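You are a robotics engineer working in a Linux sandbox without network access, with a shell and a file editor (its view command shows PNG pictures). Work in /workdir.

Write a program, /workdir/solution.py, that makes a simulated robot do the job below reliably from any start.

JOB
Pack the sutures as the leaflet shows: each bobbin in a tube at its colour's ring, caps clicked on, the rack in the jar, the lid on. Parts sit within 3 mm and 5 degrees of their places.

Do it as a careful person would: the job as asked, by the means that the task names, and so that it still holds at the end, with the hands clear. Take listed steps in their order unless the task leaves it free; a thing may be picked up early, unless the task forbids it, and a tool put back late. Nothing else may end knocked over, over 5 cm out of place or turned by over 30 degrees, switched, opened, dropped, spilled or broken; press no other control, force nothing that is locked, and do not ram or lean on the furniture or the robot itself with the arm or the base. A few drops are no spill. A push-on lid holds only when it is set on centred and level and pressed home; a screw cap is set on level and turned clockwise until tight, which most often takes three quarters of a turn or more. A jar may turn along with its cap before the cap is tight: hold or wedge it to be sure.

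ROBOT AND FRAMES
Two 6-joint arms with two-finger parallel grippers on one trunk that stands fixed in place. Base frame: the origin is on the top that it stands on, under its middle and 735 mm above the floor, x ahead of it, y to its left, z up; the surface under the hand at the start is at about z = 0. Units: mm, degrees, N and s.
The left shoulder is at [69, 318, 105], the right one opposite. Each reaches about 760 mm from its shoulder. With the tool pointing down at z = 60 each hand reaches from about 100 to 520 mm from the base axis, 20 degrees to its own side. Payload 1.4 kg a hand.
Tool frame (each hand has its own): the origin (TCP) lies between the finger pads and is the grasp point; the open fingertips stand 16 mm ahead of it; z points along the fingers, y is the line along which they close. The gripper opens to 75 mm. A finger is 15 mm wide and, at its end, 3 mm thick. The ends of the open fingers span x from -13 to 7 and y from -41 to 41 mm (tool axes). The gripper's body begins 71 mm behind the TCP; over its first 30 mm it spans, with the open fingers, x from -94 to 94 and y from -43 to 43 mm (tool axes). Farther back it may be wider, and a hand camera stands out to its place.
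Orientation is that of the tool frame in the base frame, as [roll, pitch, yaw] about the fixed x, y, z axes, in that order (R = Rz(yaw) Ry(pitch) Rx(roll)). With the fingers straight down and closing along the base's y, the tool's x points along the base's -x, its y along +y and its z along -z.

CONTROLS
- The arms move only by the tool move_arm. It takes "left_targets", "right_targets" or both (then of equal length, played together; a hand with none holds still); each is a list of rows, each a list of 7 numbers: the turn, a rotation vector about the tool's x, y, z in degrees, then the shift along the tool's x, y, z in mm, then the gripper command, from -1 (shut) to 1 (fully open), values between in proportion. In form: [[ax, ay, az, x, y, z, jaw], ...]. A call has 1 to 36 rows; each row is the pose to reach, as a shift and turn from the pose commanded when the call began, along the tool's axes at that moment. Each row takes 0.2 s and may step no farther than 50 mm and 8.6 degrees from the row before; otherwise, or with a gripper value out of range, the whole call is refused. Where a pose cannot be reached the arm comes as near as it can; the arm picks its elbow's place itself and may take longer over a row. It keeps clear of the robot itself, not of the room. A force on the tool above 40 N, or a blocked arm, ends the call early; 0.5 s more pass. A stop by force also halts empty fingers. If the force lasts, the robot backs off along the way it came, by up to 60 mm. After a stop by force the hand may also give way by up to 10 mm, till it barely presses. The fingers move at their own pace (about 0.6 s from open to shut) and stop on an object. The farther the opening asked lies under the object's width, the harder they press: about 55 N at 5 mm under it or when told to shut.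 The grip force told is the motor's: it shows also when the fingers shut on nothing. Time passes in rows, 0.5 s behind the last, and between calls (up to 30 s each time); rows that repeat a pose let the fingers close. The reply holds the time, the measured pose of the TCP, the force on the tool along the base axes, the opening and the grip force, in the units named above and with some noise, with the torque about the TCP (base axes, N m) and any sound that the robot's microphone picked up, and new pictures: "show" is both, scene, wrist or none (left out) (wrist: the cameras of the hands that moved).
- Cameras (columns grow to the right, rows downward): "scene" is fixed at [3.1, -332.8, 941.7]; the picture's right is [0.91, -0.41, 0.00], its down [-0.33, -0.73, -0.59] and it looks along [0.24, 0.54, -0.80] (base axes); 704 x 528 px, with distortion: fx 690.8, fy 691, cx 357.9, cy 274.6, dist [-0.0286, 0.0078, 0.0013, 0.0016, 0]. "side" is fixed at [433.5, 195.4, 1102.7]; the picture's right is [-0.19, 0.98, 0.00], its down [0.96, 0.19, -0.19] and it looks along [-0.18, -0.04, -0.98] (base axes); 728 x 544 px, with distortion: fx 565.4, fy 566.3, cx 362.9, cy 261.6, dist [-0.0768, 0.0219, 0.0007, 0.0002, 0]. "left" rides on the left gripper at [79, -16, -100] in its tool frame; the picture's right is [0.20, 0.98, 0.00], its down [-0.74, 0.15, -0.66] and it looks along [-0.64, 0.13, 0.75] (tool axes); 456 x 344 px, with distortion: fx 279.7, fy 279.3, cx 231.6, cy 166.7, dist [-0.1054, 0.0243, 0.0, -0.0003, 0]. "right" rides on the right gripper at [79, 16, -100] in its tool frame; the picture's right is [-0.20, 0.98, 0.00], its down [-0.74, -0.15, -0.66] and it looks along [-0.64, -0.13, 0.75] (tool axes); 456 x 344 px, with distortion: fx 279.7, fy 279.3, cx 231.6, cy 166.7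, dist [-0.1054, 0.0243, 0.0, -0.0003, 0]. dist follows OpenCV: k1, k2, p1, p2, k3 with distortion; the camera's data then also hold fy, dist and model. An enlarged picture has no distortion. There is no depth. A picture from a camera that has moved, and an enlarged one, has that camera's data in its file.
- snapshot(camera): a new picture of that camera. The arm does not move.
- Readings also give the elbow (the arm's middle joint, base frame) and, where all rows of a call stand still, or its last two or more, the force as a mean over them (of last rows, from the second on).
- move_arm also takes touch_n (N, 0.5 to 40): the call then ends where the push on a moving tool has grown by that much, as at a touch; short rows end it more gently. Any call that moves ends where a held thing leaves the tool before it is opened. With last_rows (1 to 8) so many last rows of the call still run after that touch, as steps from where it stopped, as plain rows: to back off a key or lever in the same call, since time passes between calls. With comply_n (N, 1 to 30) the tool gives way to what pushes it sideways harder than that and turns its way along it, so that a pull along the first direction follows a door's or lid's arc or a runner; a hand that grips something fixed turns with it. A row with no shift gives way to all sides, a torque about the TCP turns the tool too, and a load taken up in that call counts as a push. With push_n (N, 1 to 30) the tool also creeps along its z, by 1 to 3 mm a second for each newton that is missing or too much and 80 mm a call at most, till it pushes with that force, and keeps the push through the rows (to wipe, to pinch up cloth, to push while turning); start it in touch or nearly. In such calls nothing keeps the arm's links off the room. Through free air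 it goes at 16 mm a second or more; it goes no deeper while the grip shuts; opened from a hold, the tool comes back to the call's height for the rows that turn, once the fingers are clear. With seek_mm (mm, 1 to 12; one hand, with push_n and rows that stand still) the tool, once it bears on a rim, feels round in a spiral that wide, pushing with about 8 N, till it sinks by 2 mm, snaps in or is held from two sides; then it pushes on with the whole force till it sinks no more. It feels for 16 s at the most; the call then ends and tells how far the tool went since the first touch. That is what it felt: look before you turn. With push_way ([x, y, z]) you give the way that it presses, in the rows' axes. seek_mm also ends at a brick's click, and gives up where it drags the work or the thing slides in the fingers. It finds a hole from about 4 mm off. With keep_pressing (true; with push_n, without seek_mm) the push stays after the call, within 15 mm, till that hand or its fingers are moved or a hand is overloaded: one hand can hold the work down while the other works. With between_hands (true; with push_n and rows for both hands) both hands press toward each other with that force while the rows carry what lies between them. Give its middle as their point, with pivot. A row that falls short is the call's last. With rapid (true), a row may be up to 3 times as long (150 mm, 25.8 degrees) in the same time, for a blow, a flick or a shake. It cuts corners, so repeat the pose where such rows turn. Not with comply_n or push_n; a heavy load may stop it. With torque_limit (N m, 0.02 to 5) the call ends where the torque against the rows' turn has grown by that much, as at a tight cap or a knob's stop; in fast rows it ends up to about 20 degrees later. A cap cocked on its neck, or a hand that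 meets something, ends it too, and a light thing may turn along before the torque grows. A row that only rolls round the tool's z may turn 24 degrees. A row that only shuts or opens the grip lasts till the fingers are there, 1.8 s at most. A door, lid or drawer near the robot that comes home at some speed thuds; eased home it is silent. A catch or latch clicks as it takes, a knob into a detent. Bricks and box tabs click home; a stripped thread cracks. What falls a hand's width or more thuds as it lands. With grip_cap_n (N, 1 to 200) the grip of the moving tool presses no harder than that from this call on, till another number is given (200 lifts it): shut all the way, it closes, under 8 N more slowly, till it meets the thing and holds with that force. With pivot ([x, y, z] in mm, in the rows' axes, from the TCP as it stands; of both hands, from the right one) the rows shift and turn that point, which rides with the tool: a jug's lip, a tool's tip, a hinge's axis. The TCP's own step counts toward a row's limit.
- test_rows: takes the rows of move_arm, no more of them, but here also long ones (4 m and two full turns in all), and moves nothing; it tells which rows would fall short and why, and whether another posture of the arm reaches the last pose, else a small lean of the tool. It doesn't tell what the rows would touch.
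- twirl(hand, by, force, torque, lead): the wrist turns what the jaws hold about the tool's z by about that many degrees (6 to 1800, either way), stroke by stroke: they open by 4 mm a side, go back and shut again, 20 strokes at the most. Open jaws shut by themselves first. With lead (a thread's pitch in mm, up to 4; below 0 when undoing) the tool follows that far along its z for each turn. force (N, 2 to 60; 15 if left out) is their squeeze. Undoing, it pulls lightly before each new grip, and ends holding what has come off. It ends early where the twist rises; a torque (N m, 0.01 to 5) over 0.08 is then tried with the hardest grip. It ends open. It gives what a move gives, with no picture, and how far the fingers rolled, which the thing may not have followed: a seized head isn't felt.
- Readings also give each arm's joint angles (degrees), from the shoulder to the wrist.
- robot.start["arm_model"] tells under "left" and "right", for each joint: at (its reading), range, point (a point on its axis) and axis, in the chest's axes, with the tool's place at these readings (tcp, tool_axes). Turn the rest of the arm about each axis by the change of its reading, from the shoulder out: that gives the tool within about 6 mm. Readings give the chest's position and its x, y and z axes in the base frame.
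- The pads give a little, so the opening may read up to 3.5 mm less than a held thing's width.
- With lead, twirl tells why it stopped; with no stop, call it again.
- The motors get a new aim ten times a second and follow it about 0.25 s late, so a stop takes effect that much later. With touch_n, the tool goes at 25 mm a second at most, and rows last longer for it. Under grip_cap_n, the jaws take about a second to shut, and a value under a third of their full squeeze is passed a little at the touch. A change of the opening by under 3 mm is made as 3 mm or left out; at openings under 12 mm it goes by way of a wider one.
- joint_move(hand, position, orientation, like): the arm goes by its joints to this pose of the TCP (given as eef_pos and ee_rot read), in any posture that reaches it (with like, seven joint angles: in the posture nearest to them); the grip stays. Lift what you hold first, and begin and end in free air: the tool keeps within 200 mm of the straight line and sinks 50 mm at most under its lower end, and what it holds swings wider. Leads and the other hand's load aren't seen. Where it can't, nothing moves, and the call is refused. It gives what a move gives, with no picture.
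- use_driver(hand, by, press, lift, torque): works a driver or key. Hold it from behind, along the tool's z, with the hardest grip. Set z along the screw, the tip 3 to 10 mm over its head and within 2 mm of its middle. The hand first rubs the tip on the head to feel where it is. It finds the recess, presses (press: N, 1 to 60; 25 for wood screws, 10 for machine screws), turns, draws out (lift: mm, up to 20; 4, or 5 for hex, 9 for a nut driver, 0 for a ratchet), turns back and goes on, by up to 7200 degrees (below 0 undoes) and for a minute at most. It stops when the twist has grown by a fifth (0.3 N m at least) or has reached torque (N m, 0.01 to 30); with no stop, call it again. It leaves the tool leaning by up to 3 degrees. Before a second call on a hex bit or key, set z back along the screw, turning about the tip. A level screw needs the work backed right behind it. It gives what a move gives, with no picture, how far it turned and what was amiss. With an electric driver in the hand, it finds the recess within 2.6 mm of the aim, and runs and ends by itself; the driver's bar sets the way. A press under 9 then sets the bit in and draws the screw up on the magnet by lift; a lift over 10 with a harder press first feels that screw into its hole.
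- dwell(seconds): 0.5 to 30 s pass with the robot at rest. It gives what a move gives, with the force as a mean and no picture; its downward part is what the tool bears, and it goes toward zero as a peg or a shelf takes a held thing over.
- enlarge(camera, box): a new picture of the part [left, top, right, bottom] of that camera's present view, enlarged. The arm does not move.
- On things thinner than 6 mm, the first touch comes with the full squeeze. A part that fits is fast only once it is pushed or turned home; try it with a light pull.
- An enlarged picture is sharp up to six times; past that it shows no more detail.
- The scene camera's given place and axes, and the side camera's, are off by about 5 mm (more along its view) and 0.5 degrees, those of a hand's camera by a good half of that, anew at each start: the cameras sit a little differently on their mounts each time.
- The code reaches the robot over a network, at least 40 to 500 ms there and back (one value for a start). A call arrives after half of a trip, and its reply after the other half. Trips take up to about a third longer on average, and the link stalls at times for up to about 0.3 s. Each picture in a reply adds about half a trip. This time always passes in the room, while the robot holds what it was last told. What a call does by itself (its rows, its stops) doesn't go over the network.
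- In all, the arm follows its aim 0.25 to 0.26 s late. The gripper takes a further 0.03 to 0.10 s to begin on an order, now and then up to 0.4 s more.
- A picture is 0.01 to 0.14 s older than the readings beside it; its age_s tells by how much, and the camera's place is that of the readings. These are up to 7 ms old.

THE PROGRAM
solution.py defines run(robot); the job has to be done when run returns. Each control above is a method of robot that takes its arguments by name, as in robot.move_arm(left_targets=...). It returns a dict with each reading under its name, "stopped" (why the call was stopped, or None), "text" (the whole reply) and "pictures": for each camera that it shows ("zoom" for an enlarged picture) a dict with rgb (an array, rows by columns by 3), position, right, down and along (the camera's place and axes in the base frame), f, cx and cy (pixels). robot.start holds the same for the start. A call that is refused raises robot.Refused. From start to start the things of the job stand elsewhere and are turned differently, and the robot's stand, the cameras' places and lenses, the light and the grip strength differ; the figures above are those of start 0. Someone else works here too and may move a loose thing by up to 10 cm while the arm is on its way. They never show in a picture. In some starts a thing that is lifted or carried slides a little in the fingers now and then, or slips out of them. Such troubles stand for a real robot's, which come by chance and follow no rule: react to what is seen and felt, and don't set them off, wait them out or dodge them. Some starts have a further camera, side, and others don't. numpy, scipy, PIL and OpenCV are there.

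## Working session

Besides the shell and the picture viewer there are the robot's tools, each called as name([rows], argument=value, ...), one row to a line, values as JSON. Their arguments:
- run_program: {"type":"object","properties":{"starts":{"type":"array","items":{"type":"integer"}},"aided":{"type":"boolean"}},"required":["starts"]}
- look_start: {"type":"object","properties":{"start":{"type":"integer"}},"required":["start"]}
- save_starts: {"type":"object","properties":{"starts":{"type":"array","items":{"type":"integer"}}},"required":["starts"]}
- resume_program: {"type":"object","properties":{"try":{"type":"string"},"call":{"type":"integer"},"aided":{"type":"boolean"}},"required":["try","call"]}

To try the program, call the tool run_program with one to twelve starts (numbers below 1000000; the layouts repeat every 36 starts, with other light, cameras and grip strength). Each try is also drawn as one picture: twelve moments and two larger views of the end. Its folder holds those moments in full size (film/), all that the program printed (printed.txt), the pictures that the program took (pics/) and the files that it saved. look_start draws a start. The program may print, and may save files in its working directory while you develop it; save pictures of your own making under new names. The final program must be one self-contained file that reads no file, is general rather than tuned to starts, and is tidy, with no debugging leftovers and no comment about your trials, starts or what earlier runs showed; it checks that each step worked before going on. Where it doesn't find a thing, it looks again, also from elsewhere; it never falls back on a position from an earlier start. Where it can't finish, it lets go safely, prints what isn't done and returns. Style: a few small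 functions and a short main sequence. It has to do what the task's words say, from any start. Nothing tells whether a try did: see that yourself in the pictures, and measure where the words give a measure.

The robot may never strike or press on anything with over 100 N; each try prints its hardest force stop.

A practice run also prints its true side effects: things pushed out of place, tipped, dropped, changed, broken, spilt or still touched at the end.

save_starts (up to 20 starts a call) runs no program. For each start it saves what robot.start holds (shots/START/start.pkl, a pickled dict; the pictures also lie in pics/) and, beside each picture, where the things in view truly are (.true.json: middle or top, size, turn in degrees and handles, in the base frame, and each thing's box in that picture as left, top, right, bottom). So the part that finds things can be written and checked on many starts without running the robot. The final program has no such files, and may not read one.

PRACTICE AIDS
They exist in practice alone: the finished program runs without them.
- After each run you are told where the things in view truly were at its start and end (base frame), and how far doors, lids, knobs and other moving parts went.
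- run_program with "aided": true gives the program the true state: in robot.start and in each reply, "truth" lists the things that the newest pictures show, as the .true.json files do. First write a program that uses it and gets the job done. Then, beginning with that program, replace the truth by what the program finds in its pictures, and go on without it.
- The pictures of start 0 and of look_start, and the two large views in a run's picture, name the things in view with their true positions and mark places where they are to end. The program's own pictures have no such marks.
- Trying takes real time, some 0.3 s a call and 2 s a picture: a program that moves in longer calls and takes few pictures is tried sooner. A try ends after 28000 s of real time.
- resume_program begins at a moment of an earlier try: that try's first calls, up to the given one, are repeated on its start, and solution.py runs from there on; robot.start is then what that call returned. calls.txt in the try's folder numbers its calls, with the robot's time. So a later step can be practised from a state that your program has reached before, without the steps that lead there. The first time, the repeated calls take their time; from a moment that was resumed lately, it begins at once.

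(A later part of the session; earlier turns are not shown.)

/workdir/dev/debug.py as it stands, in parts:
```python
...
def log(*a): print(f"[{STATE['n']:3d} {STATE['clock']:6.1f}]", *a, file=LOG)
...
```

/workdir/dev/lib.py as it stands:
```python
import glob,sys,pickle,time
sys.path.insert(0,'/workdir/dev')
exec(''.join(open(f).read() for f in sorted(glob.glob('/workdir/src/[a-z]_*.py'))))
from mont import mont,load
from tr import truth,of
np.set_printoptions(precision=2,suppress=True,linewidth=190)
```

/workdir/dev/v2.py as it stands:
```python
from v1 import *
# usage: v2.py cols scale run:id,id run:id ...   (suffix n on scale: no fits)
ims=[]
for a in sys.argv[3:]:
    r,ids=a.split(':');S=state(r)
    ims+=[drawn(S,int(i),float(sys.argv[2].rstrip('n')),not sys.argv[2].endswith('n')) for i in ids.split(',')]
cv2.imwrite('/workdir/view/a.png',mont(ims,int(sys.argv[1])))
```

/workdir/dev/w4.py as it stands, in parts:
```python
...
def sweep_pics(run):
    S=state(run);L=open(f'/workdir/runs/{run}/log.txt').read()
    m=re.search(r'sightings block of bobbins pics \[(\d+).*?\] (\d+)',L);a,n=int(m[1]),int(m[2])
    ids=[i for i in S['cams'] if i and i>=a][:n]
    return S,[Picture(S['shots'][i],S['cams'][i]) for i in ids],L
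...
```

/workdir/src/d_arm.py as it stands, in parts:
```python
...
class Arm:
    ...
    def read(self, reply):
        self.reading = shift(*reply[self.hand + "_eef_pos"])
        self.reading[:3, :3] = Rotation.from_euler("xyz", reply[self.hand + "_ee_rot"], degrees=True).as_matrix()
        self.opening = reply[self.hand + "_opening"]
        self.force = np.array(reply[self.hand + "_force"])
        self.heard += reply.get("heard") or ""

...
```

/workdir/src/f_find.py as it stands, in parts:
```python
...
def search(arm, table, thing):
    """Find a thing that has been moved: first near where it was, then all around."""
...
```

View /workdir/view/a1.png

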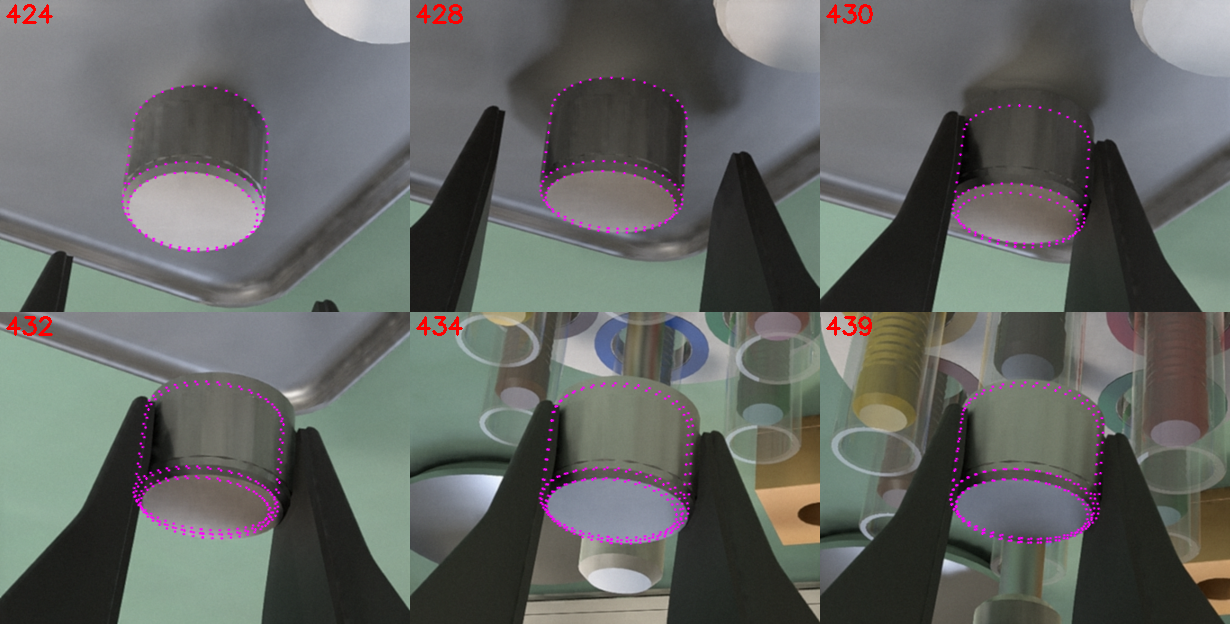

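View /workdir/view/a2.png

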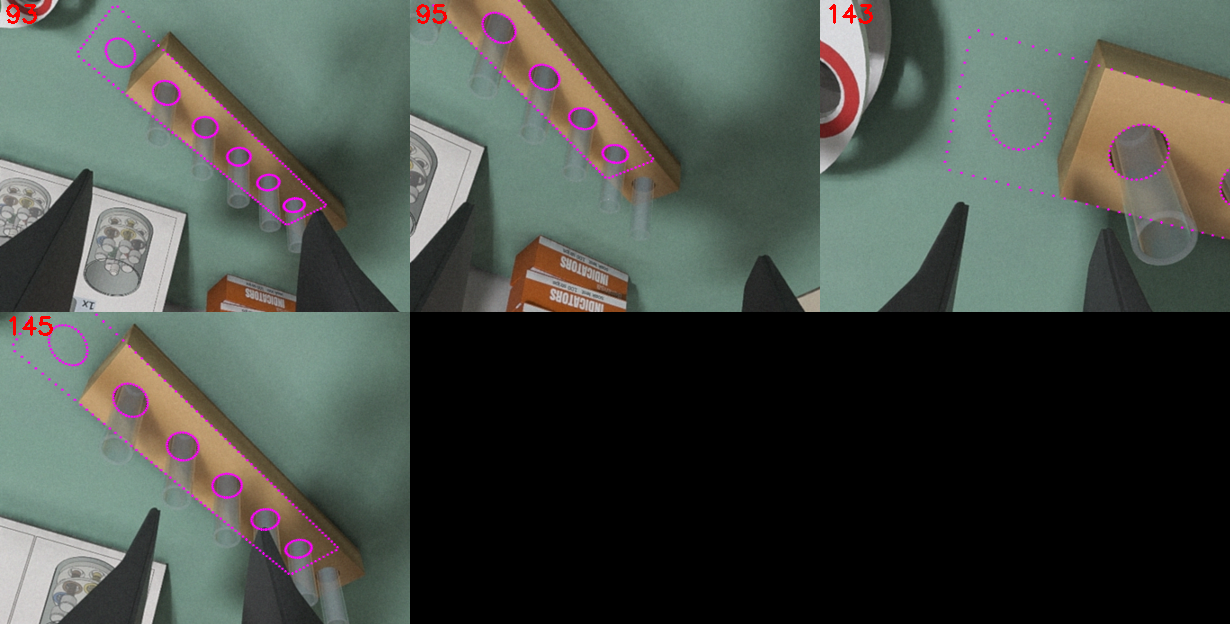

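View /workdir/view/a3.png

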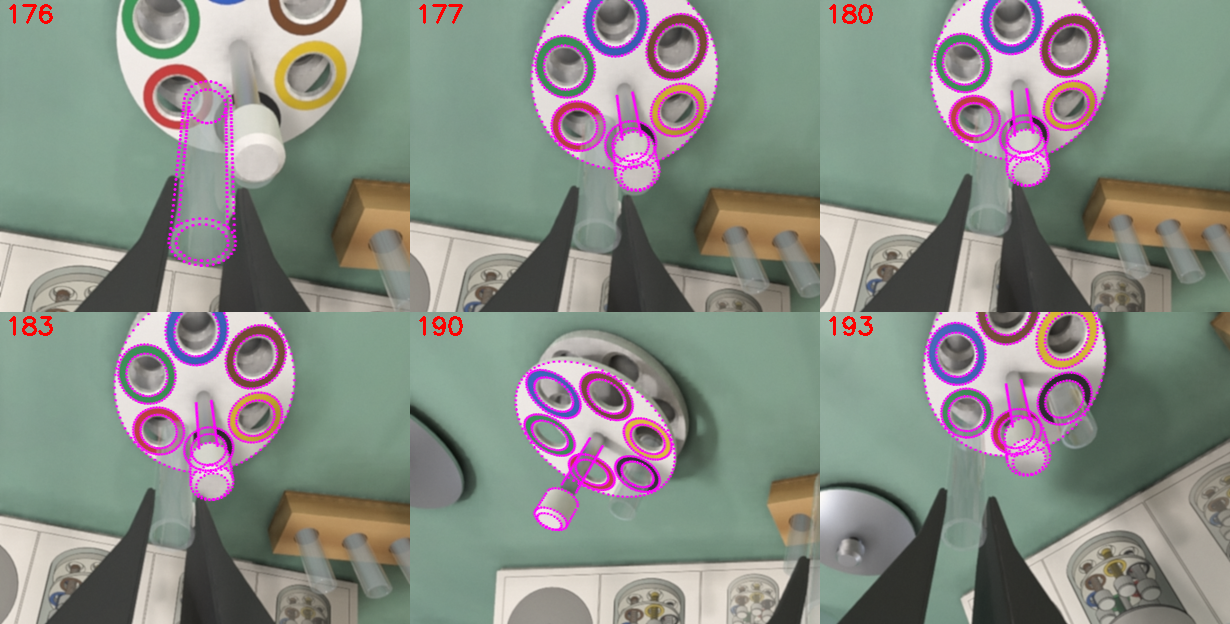

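```bash
cd /workdir/dev; cat > x1.py <<'E'
import glob,re,numpy as np
P=[];F=[];E=[]
for f in sorted(glob.glob('../runs/01[5-8]_*/log.txt')):
    L=open(f).read().split('\n')
    lastF=None
    for l in L:
        m=re.search(r'F\[([^\]]*)\]',l)
        if m: lastF=np.array(m.group(1).split(),float)
        if '] OFF' in l:
            F.append((*lastF,float(l.split('OFF')[1].split()[0]),float(l.split('height')[1])))
            if abs(lastF).max()>7 or F[-1][3]>5: print(f[8:-8],l,lastF)
        m=re.search(r'PRESS (\d+) (\S+) \[([^\]]*)\](.*)',l)
        if m and 'start32' not in f: P.append((int(m.group(1)),float(m.group(2))-62,*np.array(m.group(3).split(),float),'snap' in m.group(4)))
P=np.array(P);F=np.array(F)
np.set_printoptions(precision=1,suppress=True)
for d in np.unique(P[:,0]):
    q=P[P[:,0]==d];print(d,len(q),'h',np.percentile(q[:,1],[0,1,50,99,100]),'Fz',np.percentile(q[:,4],[0,50,100]),'Fxy',np.hypot(q[:,2],q[:,3]).max().round(1),'snap',q[:,5].sum())
print(len(F),np.percentile(F,[0,0.5,50,99.5,100],axis=0))
E
python x1.py | cut -c1-200 | tail -50; grep -c "TRUTH MOVED tube rack" ../runs/01[5-8]_*/log.txt | tr '\n' ' ' | sed 's/..\/runs\///g; s/\/log.txt//g'
```

```text
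015_start9 [303  576.4] OFF 10.44 height 0.21 [-0.7 -1.9 -1.1]
015_start9 [315  584.5] OFF 11.52 height -10.13 [-1.8 -4.9 -1.5]
015_start9 [342  606.8] OFF 15.55 height 1.37 [ 0.1 -2.  -0.7]
016_start24 [639 1036.3] OFF 2.91 height -1.94 [ 9.3 -0.7  0. ]
016_start24 [703 1103.0] OFF 1.83 height 1.39 [-7.7  0.5 -4.5]
016_start24 [705 1104.4] OFF 0.49 height -1.97 [ 7.1 -0.6  2.3]
017_start18 [664 1312.2] OFF 1.11 height 0.09 [-5.4 -2.5 -7.6]
017_start19 [689 1247.0] OFF 1.53 height 1.52 [-4.5 -2.1 -7.3]
018_start12 [632 1137.3] OFF 5.58 height 0.52 [-3.4 -2.1 -6.7]
018_start12 [635 1139.8] OFF 9.65 height -0.96 [-0.1  0.8 -2.9]
018_start21 [180  509.4] OFF 14.86 height 18.02 [-1.9  1.9 23.4]
018_start21 [183  511.0] OFF 14.04 height 18.38 [-0.2  0.1 28.1]
018_start21 [186  512.5] OFF 13.21 height 18.5 [ 1.   0.8 28.1]
018_start32 [535 1066.4] OFF 7.56 height -0.01 [-1.2  0.6 -1. ]
4.0 210 h [-2.4 -2.1 -1.  -0.2  3.2] Fz [ 2.3 10.  18. ] Fxy 5.6 snap 6.0
7.0 204 h [-3.8 -3.5 -2.5 -1.1  2.7] Fz [ 7.9 14.6 22.4] Fxy 6.5 snap 148.0
10.0 56 h [-4.2 -4.2 -3.2 -0.1  2.5] Fz [12.  16.4 21.2] Fxy 5.7 snap 53.0
13.0 3 h [-4.8 -4.8 -4.4 -3.4 -3.4] Fz [13.8 16.9 20.8] Fxy 3.5 snap 3.0
1452 [[ -7.7  -4.9  -7.6   0.  -10.1]
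 [ -4.7  -3.2  -5.    0.1  -2.6]
 [  0.2  -0.1   0.1   0.9  -0.2]
 [  5.6   3.2   2.4   7.1   1.6]
 [  9.3   4.3  28.1  15.6  18.5]]
015_start0:8 015_start10:8 015_start14:18 015_start26:11 015_start27:32 015_start3:8 015_start8:8 015_start9:15 016_start11:8 016_start14:30 016_start15:0 016_start16:12 016_start24:12 016_start29:13 016_start30:14 016_start9:21 017_start1:14 017_start12:0 017_start13:8 017_start15:7 017_start17:9 017_start18:15 017_start19:9 017_start2:16 017_start4:12 017_start5:1 017_start6:14 017_start7:14 018_start12:23 018_start18:12 018_start20:8 018_start21:11 018_start22:23 018_start23:19 018_start25:13 018_start28:0 018_start31:10 018_start32:8 018_start33:19 018_start5:12 
```

```bash
cd /workdir/dev; cat fake.py; cat v1.py; cat ed.py
```

```text
# logic test without pictures: a perfect robot, fits that agree with the model
from p1 import *
import lib,os
G=lib.__dict__
OUT=[]
def log(*a):
    if a[0] in('MOVE','RECOVER'): OUT.append(a)
G['log']=log
class Fake:
    class Refused(Exception): pass
    def __init__(s,S): s.start=S;s.calls=0
    def move_arm(s,**kw):
        h='left' if 'left_targets' in kw else 'right';rows=np.array(kw[h+'_targets']);arm=s.job.both[h=='right'];s.calls+=1
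        P=np.array([np.eye(4)]+[to_pose(np.r_[r[3:6],r[:3]]) for r in rows]);d=to_motion(inv(P[:-1])@P[1:])
        assert len(rows)<=36 and norm(d[:,:3],axis=1).max()<50 and norm(d[:,3:],axis=1).max()<8.6,(norm(d[:,:3],axis=1).max(),norm(d[:,3:],axis=1).max())
        poses=np.array([arm.true(arm.aim@p) for p in P[1:]]);posts=s.job.table.posts(arm.load or s.part)
        room=hand_room(poses,(arm.load.shape.width if arm.load else arm.jaw),posts).min()
        if room<0 : s.bad.append(('hand',s.part and s.part.shape.name,round(room,1)))
        if arm.load and len(rows)>9 and 'touch_n' not in kw:
            foot=(poses@arm.load.local)[:,:3,3];r=clearance(foot[:,None],0,posts+[0,arm.load.shape.span,0]).min()
            if r<-0.1 and not(len(rows)<14): s.bad.append(('load',arm.load.shape.name,round(r,1)))
        end=arm.aim@P[-1];w=(rows[-1,6]+1)*37.5
        if w==0: w=s.part.shape.width-1
        return {h+'_eef_pos':end[:3,3],h+'_ee_rot':Rotation.from_matrix(end[:3,:3]).as_euler('xyz',degrees=True),h+'_opening':w,h+'_force':[0,0,0],'stopped':None,'heard':'snap'}
class Pic:
    def fit(s,shape,start,*a): return start,.9
    locate=fit
    def colour(s,p): return np.random.rand(3)*100
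Arm.look=lambda s,*a:Pic()
_take=take
def take2(arm,part,*a): arm.robot.part=part;_take(arm,part,*a)
G['take']=take2
_measure=Putting.measure
def measure2(s):
    if s.part.shape is FULL_RACK and s.seat is not TRIM: s.part.pose=shift(2,1)@s.part.pose
    _measure(s)
Putting.measure=measure2
def make(i):
    tab,rack,arm,arms=world(i);rob=Fake(load(i));job=Job(rob);rob.job=job;job.table=tab;rob.bad=[];rob.part=None
    tr=tab.all(TRAY)[0];tab.things.remove(tab.all(CAP)[0]);jar=tab.all(JAR)[0]
    d=np.angle(flat(jar.pose)-flat(rack.pose),deg=True);tr.pose=standing(flat(tr.pose)+50*polar(d-20),0,d)
    for s in GRID: tab.add(CAP,tr,standing(s,4))
    for s in HOLES: tab.add(RING,rack,standing(s))
    job.arm=nearest(job.both,flat(rack.pose));job.arms=list(dict.fromkeys([job.arm,nearest(job.both,flat(jar.pose))]))
    for a in job.both: a.park()
    rob.bad=[]
    return job
if __name__=='__main__':
  rng=np.random.default_rng(int(os.environ.get('SEED',0)))
  for i in map(int,sys.argv[1:]):
    t0=time.time();job=make(i);OUT.clear();note=''
    if os.environ.get('MOVE'):
        for _ in range(99):
            th=job.table.all([RACK,RACK,JAR,LID][rng.integers(4)])[0];sp=flat(th.pose)+100*polar(rng.uniform(0,360))
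            if clearance(space(sp,0)[None,None],th.shape.span+5,job.table.posts(th)[1:])>0: break
        th.pose=standing(sp,0,heading(th.pose));note=f'{th.shape.name}->{sp:.0f}'
    try:
        for name,step in STEPS[1:]: step(job)
    except Trouble as e: note+=f' FAIL {name}: {e}'
    job.withdraw()
    print(i,note,job.robot.calls,round(time.time()-t0),'s',[' '.join(map(str,o[1:9])) for o in OUT if o[0]=='RECOVER' or o[4]=='spot' or o[6]>3.6 or o[4]=='jar'],job.robot.bad[:5],flush=True)
from lib import *
# usage: v1.py run first last [cols] [w]: montage of the program's pictures with the fits drawn
class Lazy(dict):
    def __getitem__(s,k):
        v=dict.__getitem__(s,k)
        return dict(v,rgb=cv2.imdecode(v['rgb'],1)) if v['rgb'].ndim<3 else v
def state(run):
    S=pickle.load(open(f'/workdir/runs/{run}/state.pkl','rb'));S['shots']=Lazy(S['shots']);return S
SH={s.name:s for s in list(globals().values()) if isinstance(s,Shape)}
def drawn(S,i,scale=1,fits=True,which='pose'):
    sh=S['shots'][i];im=cv2.resize(sh['rgb'][...,::-1],None,fx=scale,fy=scale,interpolation=cv2.INTER_CUBIC)
    for f in S['fits']:
        if f['id']==i and fits:
            P=Picture(sh,f['camera']);s=SH.get(f['name']);s=replace(s,hidden=f['hidden']) if s else FINGERS
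            for a in P.trace(s,f[which])[1]:
                if abs(a)<2000: cv2.circle(im,(int(((a.real+.5)*scale-.5)*8),int(((a.imag+.5)*scale-.5)*8)),int(4+2*scale),(255,0,255),-1,cv2.LINE_AA,3)
    cv2.putText(im,str(i),(5,22),0,.8,(0,0,255),2);return im
if __name__=='__main__':
    S=state(sys.argv[1]);a=sys.argv[2]
    ids=[int(x) for x in a.split(',')] if '-' not in a else [i for i in S['shots'] if int(a.split('-')[0])<=i<=int(a.split('-')[1])]
    cols=int(sys.argv[3]);sc=float(sys.argv[4])
    cv2.imwrite('/workdir/view/a.png',mont([drawn(S,i,sc,len(sys.argv)<6) for i in ids],cols))
def sub(f, a, b, n=1):
    f='/workdir/src/'+f;s=open(f).read(); assert s.count(a)==n,(f,a,s.count(a)); open(f,'w').write(s.replace(a,b))
```

```bash
cd /workdir; for f in runs/01[5-8]_*/log.txt; do grep -H "TRUTH MOVED \(tube rack.*59.0\] -> .*59.0\]\|soaking\)" $f | sed 's/runs\///; s/\/log.txt//' | cut -c1-130; done | grep -v start32; sed -n '/^\[61[5-9]\|^\[6[2-4][0-9]/p' runs/018_start12/log.txt | cut -c1-200
```

```text
015_start14:[278  655.2] TRUTH MOVED tube rack [375.0, -89.0, 59.0] -> [372.0, -87.0, 59.0] yaw -1.0 -1.0 tilt 0
015_start14:[571 1058.4] TRUTH MOVED tube rack [374.0, -122.0, 59.0] -> [380.0, -120.0, 59.0] yaw -122.0 -122.0 tilt 0
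015_start14:[573 1061.3] TRUTH MOVED tube rack [380.0, -120.0, 59.0] -> [376.0, -121.0, 59.0] yaw -122.0 -122.0 tilt 0
015_start14:[730 1283.0] TRUTH MOVED soaking jar [718.0, -307.0, 67.0] -> [715.0, -309.0, 67.0] yaw -98.0 -102.0 tilt 0
015_start14:[731 1285.1] TRUTH MOVED soaking jar [715.0, -309.0, 67.0] -> [707.0, -308.0, 94.0] yaw -102.0 -102.0 tilt 2
015_start14:[733 1292.3] TRUTH MOVED soaking jar [707.0, -308.0, 94.0] -> [303.0, -31.0, 104.0] yaw -102.0 -101.0 tilt 1
015_start14:[735 1294.0] TRUTH MOVED soaking jar [303.0, -31.0, 104.0] -> [301.0, -31.0, 94.0] yaw -101.0 -101.0 tilt 1
015_start14:[738 1297.0] TRUTH MOVED soaking jar [301.0, -31.0, 94.0] -> [302.0, -27.0, 93.0] yaw -101.0 -102.0 tilt 1
015_start14:[744 1304.0] TRUTH MOVED soaking jar [302.0, -27.0, 93.0] -> [300.0, -28.0, 84.0] yaw -102.0 -101.0 tilt 0
015_start14:[745 1306.1] TRUTH MOVED soaking jar [300.0, -28.0, 84.0] -> [302.0, -27.0, 68.0] yaw -101.0 -101.0 tilt 1
015_start26:[ 10   20.2] TRUTH MOVED tube rack [320.0, -229.0, 59.0] -> [377.0, -198.0, 59.0] yaw -31.0 -34.0 tilt 0
015_start26:[471  753.3] TRUTH MOVED tube rack [377.0, -198.0, 59.0] -> [381.0, -198.0, 59.0] yaw -34.0 -34.0 tilt 0
015_start26:[473  755.5] TRUTH MOVED tube rack [381.0, -198.0, 59.0] -> [376.0, -200.0, 59.0] yaw -34.0 -37.0 tilt 0
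015_start26:[598  907.5] TRUTH MOVED soaking jar [726.0, -405.0, 67.0] -> [723.0, -406.0, 67.0] yaw -140.0 -143.0 tilt 0
015_start26:[599  909.4] TRUTH MOVED soaking jar [723.0, -406.0, 67.0] -> [717.0, -404.0, 94.0] yaw -143.0 -143.0 tilt 2
015_start26:[601  915.3] TRUTH MOVED soaking jar [717.0, -404.0, 94.0] -> [479.0, -127.0, 110.0] yaw -143.0 -142.0 tilt 1
015_start26:[603  917.0] TRUTH MOVED soaking jar [479.0, -127.0, 110.0] -> [480.0, -128.0, 91.0] yaw -142.0 -142.0 tilt 1
015_start26:[610  923.3] TRUTH MOVED soaking jar [480.0, -128.0, 91.0] -> [480.0, -129.0, 82.0] yaw -142.0 -143.0 tilt 1
015_start26:[611  925.1] TRUTH MOVED soaking jar [480.0, -129.0, 82.0] -> [481.0, -128.0, 67.0] yaw -143.0 -143.0 tilt 0
015_start27:[220  452.9] TRUTH MOVED tube rack [360.0, -103.0, 59.0] -> [357.0, -105.0, 59.0] yaw -63.0 -64.0 tilt 0
015_start27:[661  888.2] TRUTH MOVED soaking jar [637.0, -258.0, 67.0] -> [643.0, -257.0, 67.0] yaw 163.0 170.0 tilt 0
015_start27:[662  890.0] TRUTH MOVED soaking jar [643.0, -257.0, 67.0] -> [637.0, -256.0, 95.0] yaw 170.0 170.0 tilt 1
015_start27:[664  895.5] TRUTH MOVED soaking jar [637.0, -256.0, 95.0] -> [222.0, -255.0, 109.0] yaw 170.0 160.0 tilt 1
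015_start27:[666  897.1] TRUTH MOVED soaking jar [222.0, -255.0, 109.0] -> [217.0, -256.0, 93.0] yaw 160.0 160.0 tilt 0
015_start27:[672  901.2] TRUTH MOVED soaking jar [217.0, -256.0, 93.0] -> [218.0, -255.0, 84.0] yaw 160.0 160.0 tilt 0
015_start27:[673  903.0] TRUTH MOVED soaking jar [218.0, -255.0, 84.0] -> [217.0, -256.0, 67.0] yaw 160.0 160.0 tilt 0
015_start9:[298  573.4] TRUTH MOVED tube rack [206.0, 200.0, 59.0] -> [207.0, 212.0, 59.0] yaw 154.0 155.0 tilt 0
015_start9:[308  580.3] TRUTH MOVED tube rack [207.0, 212.0, 59.0] -> [208.0, 215.0, 59.0] yaw 155.0 157.0 tilt 0
015_start9:[311  582.6] TRUTH MOVED tube rack [208.0, 215.0, 59.0] -> [210.0, 222.0, 59.0] yaw 157.0 158.0 tilt 0
015_start9:[313  584.5] TRUTH MOVED tube rack [210.0, 222.0, 59.0] -> [209.0, 217.0, 59.0] yaw 158.0 154.0 tilt 0
015_start9:[317  587.2] TRUTH MOVED tube rack [209.0, 217.0, 59.0] -> [208.0, 220.0, 59.0] yaw 154.0 156.0 tilt 0
015_start9:[336  601.7] TRUTH MOVED tube rack [208.0, 220.0, 59.0] -> [209.0, 223.0, 59.0] yaw 156.0 157.0 tilt 0
015_start9:[337  603.6] TRUTH MOVED tube rack [209.0, 223.0, 59.0] -> [214.0, 239.0, 59.0] yaw 157.0 161.0 tilt 0
016_start14:[242  627.3] TRUTH MOVED tube rack [375.0, -89.0, 59.0] -> [372.0, -90.0, 59.0] yaw -1.0 -2.0 tilt 0
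016_start14:[675 1323.9] TRUTH MOVED soaking jar [718.0, -307.0, 67.0] -> [734.0, -308.0, 68.0] yaw -98.0 -84.0 tilt 1
016_start14:[677 1326.9] TRUTH MOVED soaking jar [734.0, -308.0, 68.0] -> [727.0, -306.0, 93.0] yaw -84.0 -84.0 tilt 1
016_start14:[679 1335.6] TRUTH MOVED soaking jar [727.0, -306.0, 93.0] -> [297.0, 7.0, 219.0] yaw -84.0 -82.0 tilt 1
016_start14:[680 1338.1] TRUTH MOVED soaking jar [297.0, 7.0, 219.0] -> [301.0, 6.0, 120.0] yaw -82.0 -82.0 tilt 0
016_start14:[682 1340.5] TRUTH MOVED soaking jar [301.0, 6.0, 120.0] -> [301.0, 6.0, 92.0] yaw -82.0 -83.0 tilt 0
016_start14:[686 1346.0] TRUTH MOVED soaking jar [301.0, 6.0, 92.0] -> [301.0, 6.0, 84.0] yaw -83.0 -83.0 tilt 0
016_start14:[687 1348.7] TRUTH MOVED soaking jar [301.0, 6.0, 84.0] -> [301.0, 6.0, 67.0] yaw -83.0 -83.0 tilt 0
016_start16:[255  726.2] TRUTH MOVED tube rack [261.0, 110.0, 59.0] -> [258.0, 112.0, 59.0] yaw 32.0 31.0 tilt 0
016_start16:[501 1171.9] TRUTH MOVED tube rack [258.0, 112.0, 59.0] -> [261.0, 110.0, 59.0] yaw 31.0 31.0 tilt 0
016_start29:[456  903.4] TRUTH MOVED tube rack [304.0, 237.0, 59.0] -> [301.0, 239.0, 59.0] yaw 108.0 107.0 tilt 0
016_start29:[484  944.4] TRUTH MOVED tube rack [301.0, 239.0, 59.0] -> [306.0, 238.0, 59.0] yaw 107.0 107.0 tilt 0
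016_start29:[592 1102.0] TRUTH MOVED tube rack [306.0, 238.0, 59.0] -> [305.0, 241.0, 59.0] yaw 107.0 109.0 tilt 0
016_start30:[590 1207.4] TRUTH MOVED soaking jar [628.0, -289.0, 67.0] -> [633.0, -287.0, 67.0] yaw -75.0 -69.0 tilt 0
016_start30:[592 1210.8] TRUTH MOVED soaking jar [633.0, -287.0, 67.0] -> [628.0, -286.0, 96.0] yaw -69.0 -69.0 tilt 1
016_start30:[594 1216.7] TRUTH MOVED soaking jar [628.0, -286.0, 96.0] -> [586.0, -290.0, 109.0] yaw -69.0 -69.0 tilt 2
016_start30:[596 1219.2] TRUTH MOVED soaking jar [586.0, -290.0, 109.0] -> [586.0, -290.0, 85.0] yaw -69.0 -69.0 tilt 2
016_start30:[597 1220.5] TRUTH MOVED soaking jar [586.0, -290.0, 85.0] -> [592.0, -290.0, 89.0] yaw -69.0 -69.0 tilt 1
016_start30:[599 1223.8] TRUTH MOVED soaking jar [592.0, -290.0, 89.0] -> [592.0, -290.0, 81.0] yaw -69.0 -69.0 tilt 1
016_start30:[600 1226.6] TRUTH MOVED soaking jar [592.0, -290.0, 81.0] -> [595.0, -291.0, 67.0] yaw -69.0 -69.0 tilt 0
017_start1:[ 12   37.9] TRUTH MOVED tube rack [374.0, 206.0, 59.0] -> [378.0, 293.0, 59.0] yaw 83.0 75.0 tilt 0
017_start19:[660 1214.5] TRUTH MOVED tube rack [299.0, 217.0, 59.0] -> [302.0, 220.0, 59.0] yaw -110.0 -110.0 tilt 0
017_start5:[265  647.2] TRUTH MOVED tube rack [288.0, 126.0, 59.0] -> [285.0, 127.0, 59.0] yaw -142.0 -143.0 tilt 0
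017_start7:[620 1229.8] TRUTH MOVED tube rack [259.0, 161.0, 59.0] -> [258.0, 164.0, 59.0] yaw -153.0 -153.0 tilt 0
018_start12:[631 1137.3] TRUTH MOVED soaking jar [497.0, -124.0, 67.0] -> [486.0, -125.0, 67.0] yaw -160.0 -159.0 tilt 0
018_start12:[633 1138.9] TRUTH MOVED soaking jar [486.0, -125.0, 67.0] -> [489.0, -124.0, 68.0] yaw -159.0 -159.0 tilt 1
018_start12:[649 1173.1] TRUTH MOVED soaking jar [489.0, -124.0, 68.0] -> [492.0, -124.0, 67.0] yaw -159.0 -158.0 tilt 0
018_start21:[175  507.3] TRUTH MOVED tube rack [371.0, 82.0, 59.0] -> [366.0, 86.0, 59.0] yaw 172.0 171.0 tilt 0
018_start21:[225  572.4] TRUTH MOVED tube rack [366.0, 86.0, 59.0] -> [363.0, 88.0, 59.0] yaw 171.0 170.0 tilt 0
018_start21:[544  974.7] TRUTH MOVED tube rack [363.0, 88.0, 59.0] -> [366.0, 86.0, 59.0] yaw 170.0 171.0 tilt 0
018_start22:[507  914.5] TRUTH MOVED tube rack [313.0, 149.0, 59.0] -> [318.0, 148.0, 59.0] yaw 95.0 95.0 tilt 0
018_start22:[508  915.8] TRUTH MOVED tube rack [318.0, 148.0, 59.0] -> [323.0, 145.0, 59.0] yaw 95.0 95.0 tilt 0
018_start22:[510  918.4] TRUTH MOVED tube rack [323.0, 145.0, 59.0] -> [309.0, 155.0, 59.0] yaw 95.0 101.0 tilt 0
018_start33:[464  908.6] TRUTH MOVED tube rack [317.0, 117.0, 59.0] -> [319.0, 114.0, 59.0] yaw -86.0 -86.0 tilt 0
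[615 1116.2]    r  3rows last[ 3.2   4.09  7.85 -0.2 ] pos[236.9 191.1 129.7] F[0.5 0.1 1.2] open 30.0 gf 0.1  
[616 1116.2]  fit full rack pic616 share 0.56 at[224.9 215.2   1.3] lean[0.3 0.5] moved[-1.  -1.7  0.3 -0.5  0.3  0.1] TRUTH-fit[ 2.9 -1.7 -1.3] tilt 0
[617 1117.8]    r  4rows last[10.74  0.59 14.53 -0.2 ] pos[236.3 191.4 109.4] F[-1.8 -4.3 -2. ] open 30.0 gf 0.0  
[618 1117.8]  fit full rack pic618 share 0.61 at[225.1 215.7   0.9] lean[0.3 0.3] moved[-0.6 -1.4  0.2 -0.3  0.3  0.2] TRUTH-fit[ 2.6 -2.  -0.9] tilt 0
[619 1119.0]    r  2rows last[ 0.07 -0.27  0.51 -0.2 ] pos[236.3 191.4 109.6] F[-0.3 -0.2 -1. ] open 30.0 gf 0.0  
[620 1119.0]  fit full rack pic620 share 0.62 at[225.  215.6   1. ] lean[0.3 0.4] moved[-1.  -1.9  0.6 -0.4  0.4  0. ] TRUTH-fit[ 2.6 -2.  -1. ] tilt 0
[621 1120.2]    r  2rows last[-0.23  0.18 -0.27 -0.2 ] pos[236.3 191.5 109.7] F[-0.6 -0.6 -0.1] open 30.0 gf 0.0  
[622 1120.2]  fit full rack pic622 share 0.62 at[225.  215.5   1. ] lean[0.4 0.4] moved[-0.9 -1.9  0.5 -0.3  0.4  0. ] TRUTH-fit[ 2.6 -1.9 -1. ] tilt 0
[623 1121.5]    r  1rows last[ 0.  0.  0. -1.] pos[236.9 192.1 111.4] F[0.9 2.9 3.1] open 15.1 gf 44.4 {'grip_cap_n': 45} 
[624 1121.5]  fit full rack pic624 share 0.60 at[226.  214.7   1.3] lean[0.3 0.5] moved[-1.8 -2.7  0.8 -0.5  0.3 -0.4] TRUTH-fit[ 1.7 -1.3 -1.3] tilt 0
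[625 1123.9] TRUTH MOVED tube rack [228.0, 213.0, 59.0] -> [226.0, 209.0, 87.0] yaw 35.0 36.0 tilt 1
[625 1123.9]    r  8rows last[-19.41  -0.47 -27.28  -1.  ] pos[236.4 187.5 140.6] F[-1.4 -2.  -3.6] open 15.1 gf 44.0  
[626 1123.9]  fit full rack pic626 share 0.59 at[224.1 207.8  30.1] lean[0.7 2. ] moved[-0.   0.1  0.2  0.   0.1 -0. ] TRUTH-fit[ 1.1 -0.8 -2. ] tilt 1
[627 1130.6] TRUTH MOVED tube rack [226.0, 209.0, 87.0] -> [246.0, -160.0, 210.0] yaw 36.0 25.0 tilt 1
[627 1130.6]    r 30rows last[ 200.6  -137.19 -295.25   -1.  ] pos[ 246.4 -173.8  259.7] F[ 1.2  0.6 -0.1] open 15.1 gf 43.3  
[628 1130.6]  fit jar pic628 share 0.67 at[ 498.5 -121.5    1. ] lean[-0.2 -0.1] moved[-0.4 -0.7  0.3  0.1 -0.2 -0. ] TRUTH-fit[-1.2 -2.4 -1. ] tilt 0
[629 1135.2] TRUTH MOVED tube rack [246.0, -160.0, 210.0] -> [496.0, -121.0, 232.0] yaw 25.0 -14.0 tilt 2
[629 1135.2]    r 19rows last[-143.73 -189.44   82.25   -1.  ] pos[ 490.  -130.   269.7] F[4.  1.8 0.8] open 15.1 gf 43.2  
[630 1135.2] TRUTH MOVED tube rack [496.0, -121.0, 232.0] -> [495.0, -122.0, 229.0] yaw -14.0 -14.0 tilt 1
[630 1135.2]  fit full rack pic630 share 0.58 at[ 490.7 -119.8  164.9] lean[ 1.2 -0.1] moved[ 0.3  0.1 -0.6 -0.1  0.   0. ] TRUTH-fit[ 3.1 -2.1  5.1] tilt 1
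[630 1135.2]  fit full rack pic630 share 0.58 at[ 490.5 -119.9  165. ] lean[ 1.2 -0.1] moved[0.1 0.2 0.1 0.  0.  0. ] TRUTH-fit[ 3.3 -2.   5.1] tilt 1
[631 1137.3] TRUTH MOVED tube rack [495.0, -122.0, 229.0] -> [491.0, -125.0, 174.0] yaw -14.0 -15.0 tilt 8
[631 1137.3] TRUTH MOVED soaking jar [497.0, -124.0, 67.0] -> [486.0, -125.0, 67.0] yaw -160.0 -159.0 tilt 0
[631 1137.3]    r  5rows last[11.98 -2.96 24.36 -1.  ] pos[ 500.9 -128.7  242.5] F[-3.4 -2.1 -6.7] open 15.1 gf 43.5  
[632 1137.3]  fit full rack pic632 share 0.43 at[ 502.6 -118.   139.4] lean[-0.5 -0.6] moved[ 0.3  0.4 -1.6  0.   0.6 -0.1] TRUTH-fit[-11.1  -5.4 -22.4] tilt 8
[632 1137.3]  fit full rack pic632 share 0.44 at[ 503.2 -117.5  139.4] lean[-0.6 -0.8] moved[ 0.5  0.2 -1.  -0.1  0.5  0.1] TRUTH-fit[-11.6  -5.6 -22.4] tilt 8
[632 1137.3] OFF 5.58 height 0.52
[633 1138.9] TRUTH MOVED tube rack [491.0, -125.0, 174.0] -> [498.0, -122.0, 194.0] yaw -15.0 -15.0 tilt 5
[633 1138.9] TRUTH MOVED soaking jar [486.0, -125.0, 67.0] -> [489.0, -124.0, 68.0] yaw -159.0 -159.0 tilt 1
[633 1138.9]    r  2rows last[-0.36 -0.34  1.8  -1.  ] pos[ 499.4 -129.3  241.2] F[2.9 1.9 1.4] open 15.1 gf 43.4  
[634 1139.8] TRUTH MOVED tube rack [498.0, -122.0, 194.0] -> [495.0, -123.0, 194.0] yaw -15.0 -15.0 tilt 5
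[634 1139.8]    r  2rows last[ 2.5  -0.29 -2.42 -1.  ] pos[ 496.4 -130.6  241.5] F[-0.1  0.8 -2.9] open 15.1 gf 43.2  
[635 1139.8]  fit full rack pic635 share 0.45 at[ 494.  -122.   138.1] lean[1.7 0.6] moved[ 0.5  0.3 -0.  -0.2  1.9 -0.2] TRUTH-fit[-0.8 -1.6 -3.1] tilt 5
[635 1139.8]  fit full rack pic635 share 0.57 at[ 488.5 -123.1  137.9] lean[5.1 1.2] moved[-0.3 -0.1  0.4 -0.3  0.   0.5] TRUTH-fit[ 1.2 -1.  -2.7] tilt 5
[635 1139.8] OFF 9.65 height -0.96
[636 1141.6]    r  3rows last[ 0.85  0.07  0.87 -1.  ] pos[ 494.5 -130.5  239. ] F[3.8 1.1 2.2] open 15.1 gf 43.2  
[637 1142.6] TRUTH MOVED tube rack [495.0, -123.0, 194.0] -> [498.0, -123.0, 196.0] yaw -15.0 -15.0 tilt 1
[637 1142.6]    r  2rows last[-0.6  -0.2  -0.01 -1.  ] pos[ 495.1 -130.6  241.1] F[-0.4 -0.5 -3.1] open 15.1 gf 43.5  
[638 1142.6]  fit full rack pic638 share 0.55 at[ 495.6 -120.8  139. ] lean[ 0.4 -0.2] moved[ 0.1 -0.1 -0.3 -0.   0.1  0.2] TRUTH-fit[ 1.9 -1.9 -2. ] tilt 1
[638 1142.6]  fit full rack pic638 share 0.55 at[ 495.6 -120.8  139. ] lean[ 0.4 -0.2] moved[ 0.1 -0.1 -0.3 -0.   0.1  0.2] TRUTH-fit[ 1.9 -1.9 -2. ] tilt 1
[638 1142.6] OFF 2.25 height 0.09
[639 1145.7] TRUTH MOVED tube rack [498.0, -123.0, 196.0] -> [505.0, -122.0, 193.0] yaw -15.0 -15.0 tilt 1
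[639 1145.7]    r  9rows last[ 5.46  0.03  6.95 -1.  ] pos[ 500.8 -129.8  237. ] F[1.9 1.  3.6] open 15.1 gf 43.3  
[639 1145.7] ENTER 0.74 [1.9 1.  3.6]
[640 1150.8] TRUTH MOVED tube rack [505.0, -122.0, 193.0] -> [193.0, -143.0, 212.0] yaw -15.0 15.0 tilt 1
[640 1150.8]    r 23rows last[ 197.18   71.51 -222.9    -1.  ] pos[ 196.2 -159.3  257.2] F[-0.6 -0.1 -3.1] open 15.1 gf 43.2  
[641 1150.8]  fit jar pic641 share 0.69 at[ 491.3 -123.1    1.3] lean[-0.2  0.2] moved[-0.9 -0.2  0.6 -0.2 -0.2 -0. ] TRUTH-fit[-0.1 -2.2 -1.3] tilt 0
[642 1156.0] TRUTH MOVED tube rack [193.0, -143.0, 212.0] -> [487.0, -124.0, 218.0] yaw 15.0 -15.0 tilt 0
[642 1156.0]    r 22rows last[-166.87 -204.6   130.48   -1.  ] pos[ 485.5 -132.5  268. ] F[-2.5 -1.1 -4. ] open 14.8 gf 42.3  
[643 1156.0]  fit full rack pic643 share 0.30 at[ 482.5 -123.1  167.4] lean[ 1.6 -0. ] moved[-0.5 -0.  -1.7  0.1  0.9 -0. ] TRUTH-fit[ 2.9 -0.9 -8.4] tilt 0
[643 1156.0]  fit full rack pic643 share 0.56 at[ 484.7 -122.9  160.7] lean[ 0.8 -0. ] moved[ 0.2 -0.1 -0.   0.   0.1 -0.5] TRUTH-fit[ 1.5 -1.1 -1.7] tilt 0
[644 1158.2] TRUTH MOVED tube rack [487.0, -124.0, 218.0] -> [493.0, -123.0, 194.0] yaw -15.0 -15.0 tilt 0
[644 1158.2]    r  5rows last[12.28 -1.03 19.57 -1.  ] pos[ 491.2 -131.7  245. ] F[ 2.4  0.8 -0.4] open 14.8 gf 42.2  
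[645 1159.2]    r  2rows last[ 0.36  0.07 -0.41 -1.  ] pos[ 490.1 -131.7  244.1] F[4.4 2.  1.4] open 14.8 gf 41.7  
[646 1159.2]  fit full rack pic646 share 0.59 at[ 490.7 -122.3  137. ] lean[ 0.3 -0. ] moved[ 0.1  0.  -0.1  0.   0.  -0.2] TRUTH-fit[ 1.9 -0.7 -3. ] tilt 0
[646 1159.2] OFF 0.32 height -1.8
[647 1161.5] TRUTH MOVED tube rack [493.0, -123.0, 194.0] -> [493.0, -123.0, 187.0] yaw -15.0 -15.0 tilt 0
[647 1161.5]    r  8rows last[ 5.63  0.01  6.38 -1.  ] pos[ 490.8 -130.8  237. ] F[ 1.4  0.5 -0.5] open 14.8 gf 41.5  
[647 1161.5] ENTER -4.83 [ 1.4  0.5 -0.5]
[648 1167.3] TRUTH MOVED tube rack [493.0, -123.0, 187.0] -> [494.0, -123.0, 124.0] yaw -15.0 -15.0 tilt 0
[648 1167.3]    r 26rows last[42.01 -0.11 45.97 -1.  ] pos[ 491.3 -130.8  174.3] F[ 2.2  0.7 -0.9] open 14.8 gf 41.3 {'touch_n': 10} 
[649 1173.1] TRUTH MOVED tube rack [494.0, -123.0, 124.0] -> [495.0, -123.0, 64.0] yaw -15.0 -14.0 tilt 0
[649 1173.1] TRUTH MOVED soaking jar [489.0, -124.0, 68.0] -> [492.0, -124.0, 67.0] yaw -159.0 -158.0 tilt 0
[649 1173.1]    r 26rows last[42.33 -0.11 45.59 -1.  ] pos[ 492.1 -129.6  114.1] F[ 0.5  0.2 -0.7] open 14.8 gf 42.0 {'touch_n': 10} 
[649 1173.1] SINK 4.5 6.31 [ 0.5  0.2 -0.7]
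```

```bash
cd /workdir/dev; python v2.py 3 0.9 018_start12:630,632,635,638,643,646; cp ../view/a.png ../view/a1.png; sed -n '/^\[49[5-9]\|^\[5[01][0-9]/p' ../runs/018_start22/log.txt | cut -c1-200;  grep -n "MOVE right\|MOVE left" ../runs/018_start12/log.txt | tail -5
```

```text
[495  902.7]    l  2rows last[-0.99 -1.24  1.33 -1.  ] pos[283.3 183.1  98.2] F[-1.5  1.  -1.4] open 21.4 gf 41.2  
[496  902.7]  fit cap pic496 share 0.48 at[294.9 176.2  78.3] lean[-0.1  0.2] moved[ 0.3  0.  -0.5  0.  -0.  -0. ] 
[496  902.7]  fit cap pic496 share 0.48 at[295.7 175.7  78.4] lean[-1.6  1.2] moved[-0.1  0.  -0.1  0.1 -0.4 -0.1] 
[497  902.7]  fit rack pic497 share 0.56 at[312.9 148.8  -0.1] lean[-0.1  0.1] moved[ 0.5 -0.5 -0.  -0.1 -0.1 -0.2] TRUTH-fit[-1.7  2.1  0.1] tilt 0
[497  902.7] OFF 1.73 height -0.76
[498  904.0]    l  2rows last[-0.68 -0.69  0.3  -1.  ] pos[283.4 181.4  98.7] F[-1.3  1.2 -0.5] open 21.4 gf 40.7  
[499  904.0]  fit cap pic499 share 0.50 at[294.  174.3  78.8] lean[-0.1  0.1] moved[ 0.3 -0.1 -0.4 -0.1  0.1  0. ] 
[499  904.0]  fit cap pic499 share 0.48 at[295.  173.8  78.4] lean[-0.4  0.5] moved[ 0.1  0.  -0.3  0.1  0.3 -0. ] 
[500  904.0]  fit rack pic500 share 0.56 at[312.8 148.6  -0.2] lean[-0.2  0. ] moved[ 0.7 -0.1 -0.1 -0.1 -0.2  0. ] TRUTH-fit[-1.5  2.3  0.2] tilt 0
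[500  904.0] OFF 1.28 height -0.05
[501  906.7]    l  9rows last[ 3.79  0.25  7.92 -1.  ] pos[285.5 179.7  92.6] F[-0.3  0.5  5.7] open 21.4 gf 40.7  
[501  906.7] ENTER -2.28 [-0.3  0.5  5.7]
[502  907.8]    l  3rows last[-3.97 -0.26 -7.5  -1.  ] pos[284.4 180.9  98.3] F[-0.3 -0.2 -1. ] open 21.4 gf 40.6  
[503  907.8]  fit cap pic503 share 0.50 at[295.3 174.1  78.5] lean[ 0.1 -0.2] moved[ 0.1 -0.  -0.2 -0.1  0.1  0.1] 
[503  907.8]  fit cap pic503 share 0.48 at[296.  173.7  78.1] lean[-0.1  0.1] moved[ 0.   0.1 -0.2  0.   0.4 -0. ] 
[504  907.8]  fit rack pic504 share 0.57 at[313.5 149.2   0.1] lean[-0.2  0.1] moved[-0.1  0.5  0.2 -0.1 -0.2  0.1] TRUTH-fit[-2.2  1.8 -0.1] tilt 0
[504  907.8] OFF 0.95 height -0.64
[505  910.3]    l  8rows last[ 3.58  1.12  7.43 -1.  ] pos[287.  180.7  92.7] F[1.  0.1 3.5] open 21.4 gf 40.8  
[505  910.3] ENTER -2.35 [1.  0.1 3.5]
[506  913.1]    l 11rows last[ 7.73  0.36  8.97 -1.  ] pos[291.9 179.6  87.6] F[-5.2  2.2 18. ] open 21.4 gf 41.0  
[506  913.1] PRESS 4 65.2 [-5.2  2.2 18. ] 
[507  914.5] TRUTH MOVED tube rack [313.0, 149.0, 59.0] -> [318.0, 148.0, 59.0] yaw 95.0 95.0 tilt 0
[507  914.5]    l  4rows last[ 1.4   0.1   2.64 -1.  ] pos[294.5 177.7  86.8] F[-6.1  2.3 22.4] open 21.4 gf 41.1  
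[507  914.5] PRESS 7 64.68 [-6.1  2.3 22.4] 
[508  915.8] TRUTH MOVED tube rack [318.0, 148.0, 59.0] -> [323.0, 145.0, 59.0] yaw 95.0 95.0 tilt 0
[508  915.8]    l  4rows last[ 1.4   0.1   2.64 -1.  ] pos[300.  175.3  86.1] F[-5.2  2.3 20.9] open 21.4 gf 41.0  
[508  915.8] PRESS 10 64.46 [-5.2  2.3 20.9] 
[509  917.2]    l  4rows last[ 1.4   0.1   2.64 -1.  ] pos[296.8 176.9  79.6] F[-0.8  0.2 13.8] open 21.4 gf 41.3  {'heard': 'snap'}
[509  917.2] PRESS 13 57.62 [-0.8  0.2 13.8] snap
[510  918.4] TRUTH MOVED tube rack [323.0, 145.0, 59.0] -> [309.0, 155.0, 59.0] yaw 95.0 101.0 tilt 0
[510  918.4]    l  3rows last[ -6.08  -0.42 -11.45  -1.  ] pos[284.8 182.3  83.4] F[-2.1  1.6 -1.4] open 21.4 gf 41.3  
[511  919.6]    l  1rows last[ 0.    0.    0.   -0.28] pos[284.7 182.2  83.2] F[-1.6  0.3  0.3] open 27.3 gf 0.0  
[512  921.6]    l  7rows last[-12.65  -0.84 -23.8   -0.28] pos[283.1 182.8 109.1] F[-0.5  0.1 -0.9] open 27.3 gf 0.1  
[513  921.6]  fit rack pic513 share 0.30 at[314.1 150.9  -1.4] lean[0.1 0.3] moved[ 2.6 -1.2 -1.4 -0.3  0.1  1. ] TRUTH-fit[-5.2  3.9  1.4] tilt 0
[514  925.6]    l 12rows last[-10.2    0.87 -74.32  -0.28] pos[264.7 197.4 180. ] F[-1.4  0.8 -1.5] open 27.3 gf 0.2  
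[515  925.6]  fit rack pic515 share 0.48 at[308.7 155.5   1. ] lean[-0.4 -0.7] moved[ 0.1  1.3  1.   0.6 -0.5  3.8] TRUTH-fit[ 0.8  0.2 -1. ] tilt 0
[516  925.6]  fit rack pic516 share 0.65 at[309.5 153.5  -0.5] lean[-0.1 -0. ] moved[ 0.5  0.1 -1.   0.  -0.1  1.9] TRUTH-fit[-0.4  1.6  0.5] tilt 0
[516  925.6]  fit cap pic516 share 0.81 at[287.9 177.7  65.2] lean[ 0.2 -0.1] moved[ 0.2 -0.2 -0.   0.  -0.1 -0. ] 
[516  925.6] COSTS [1.11 1.21 1.48 1.89]
[516  925.6] MOVE left cap to tube cost 1.89 tilt 10 az 300 -130 drop 0
[517  931.9]    l 24rows last[-168.29 -247.32  158.8    -0.03] pos[ 259.7 -116.8   55.2] F[ 1.6 -4.   0.6] open 36.3 gf 0.0  
[518  931.9]  fit cap pic518 share 0.84 at[ 260.6 -127.4    6.1] lean[0.1 0.1] moved[ 1.4  0.7  2.1  0.1  0.1 -0. ] 
[519  933.2]    l  3rows last[ 0.9  -1.19 13.75 -0.03] pos[ 260.3 -118.4   44.2] F[ 2.2 -4.4  1.1] open 36.3 gf 0.1  
838:[610 1106.2] MOVE right full rack to jar cost 1.15 tilt 40 az 70 20 drop 0
921:[658 1185.2] MOVE right full rack to jar cost 3.8 tilt 25 az 20 20 drop 0
976:[689 1216.3] MOVE right lid to jar cost 0.09 tilt 30 az 50 20 drop 0
987:[697 1244.2] MOVE right lid to jar cost 0.09 tilt 30 az 50 20 drop 0
1000:[707 1284.3] MOVE right lid to jar cost 0.09 tilt 30 az 50 20 drop 0
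```

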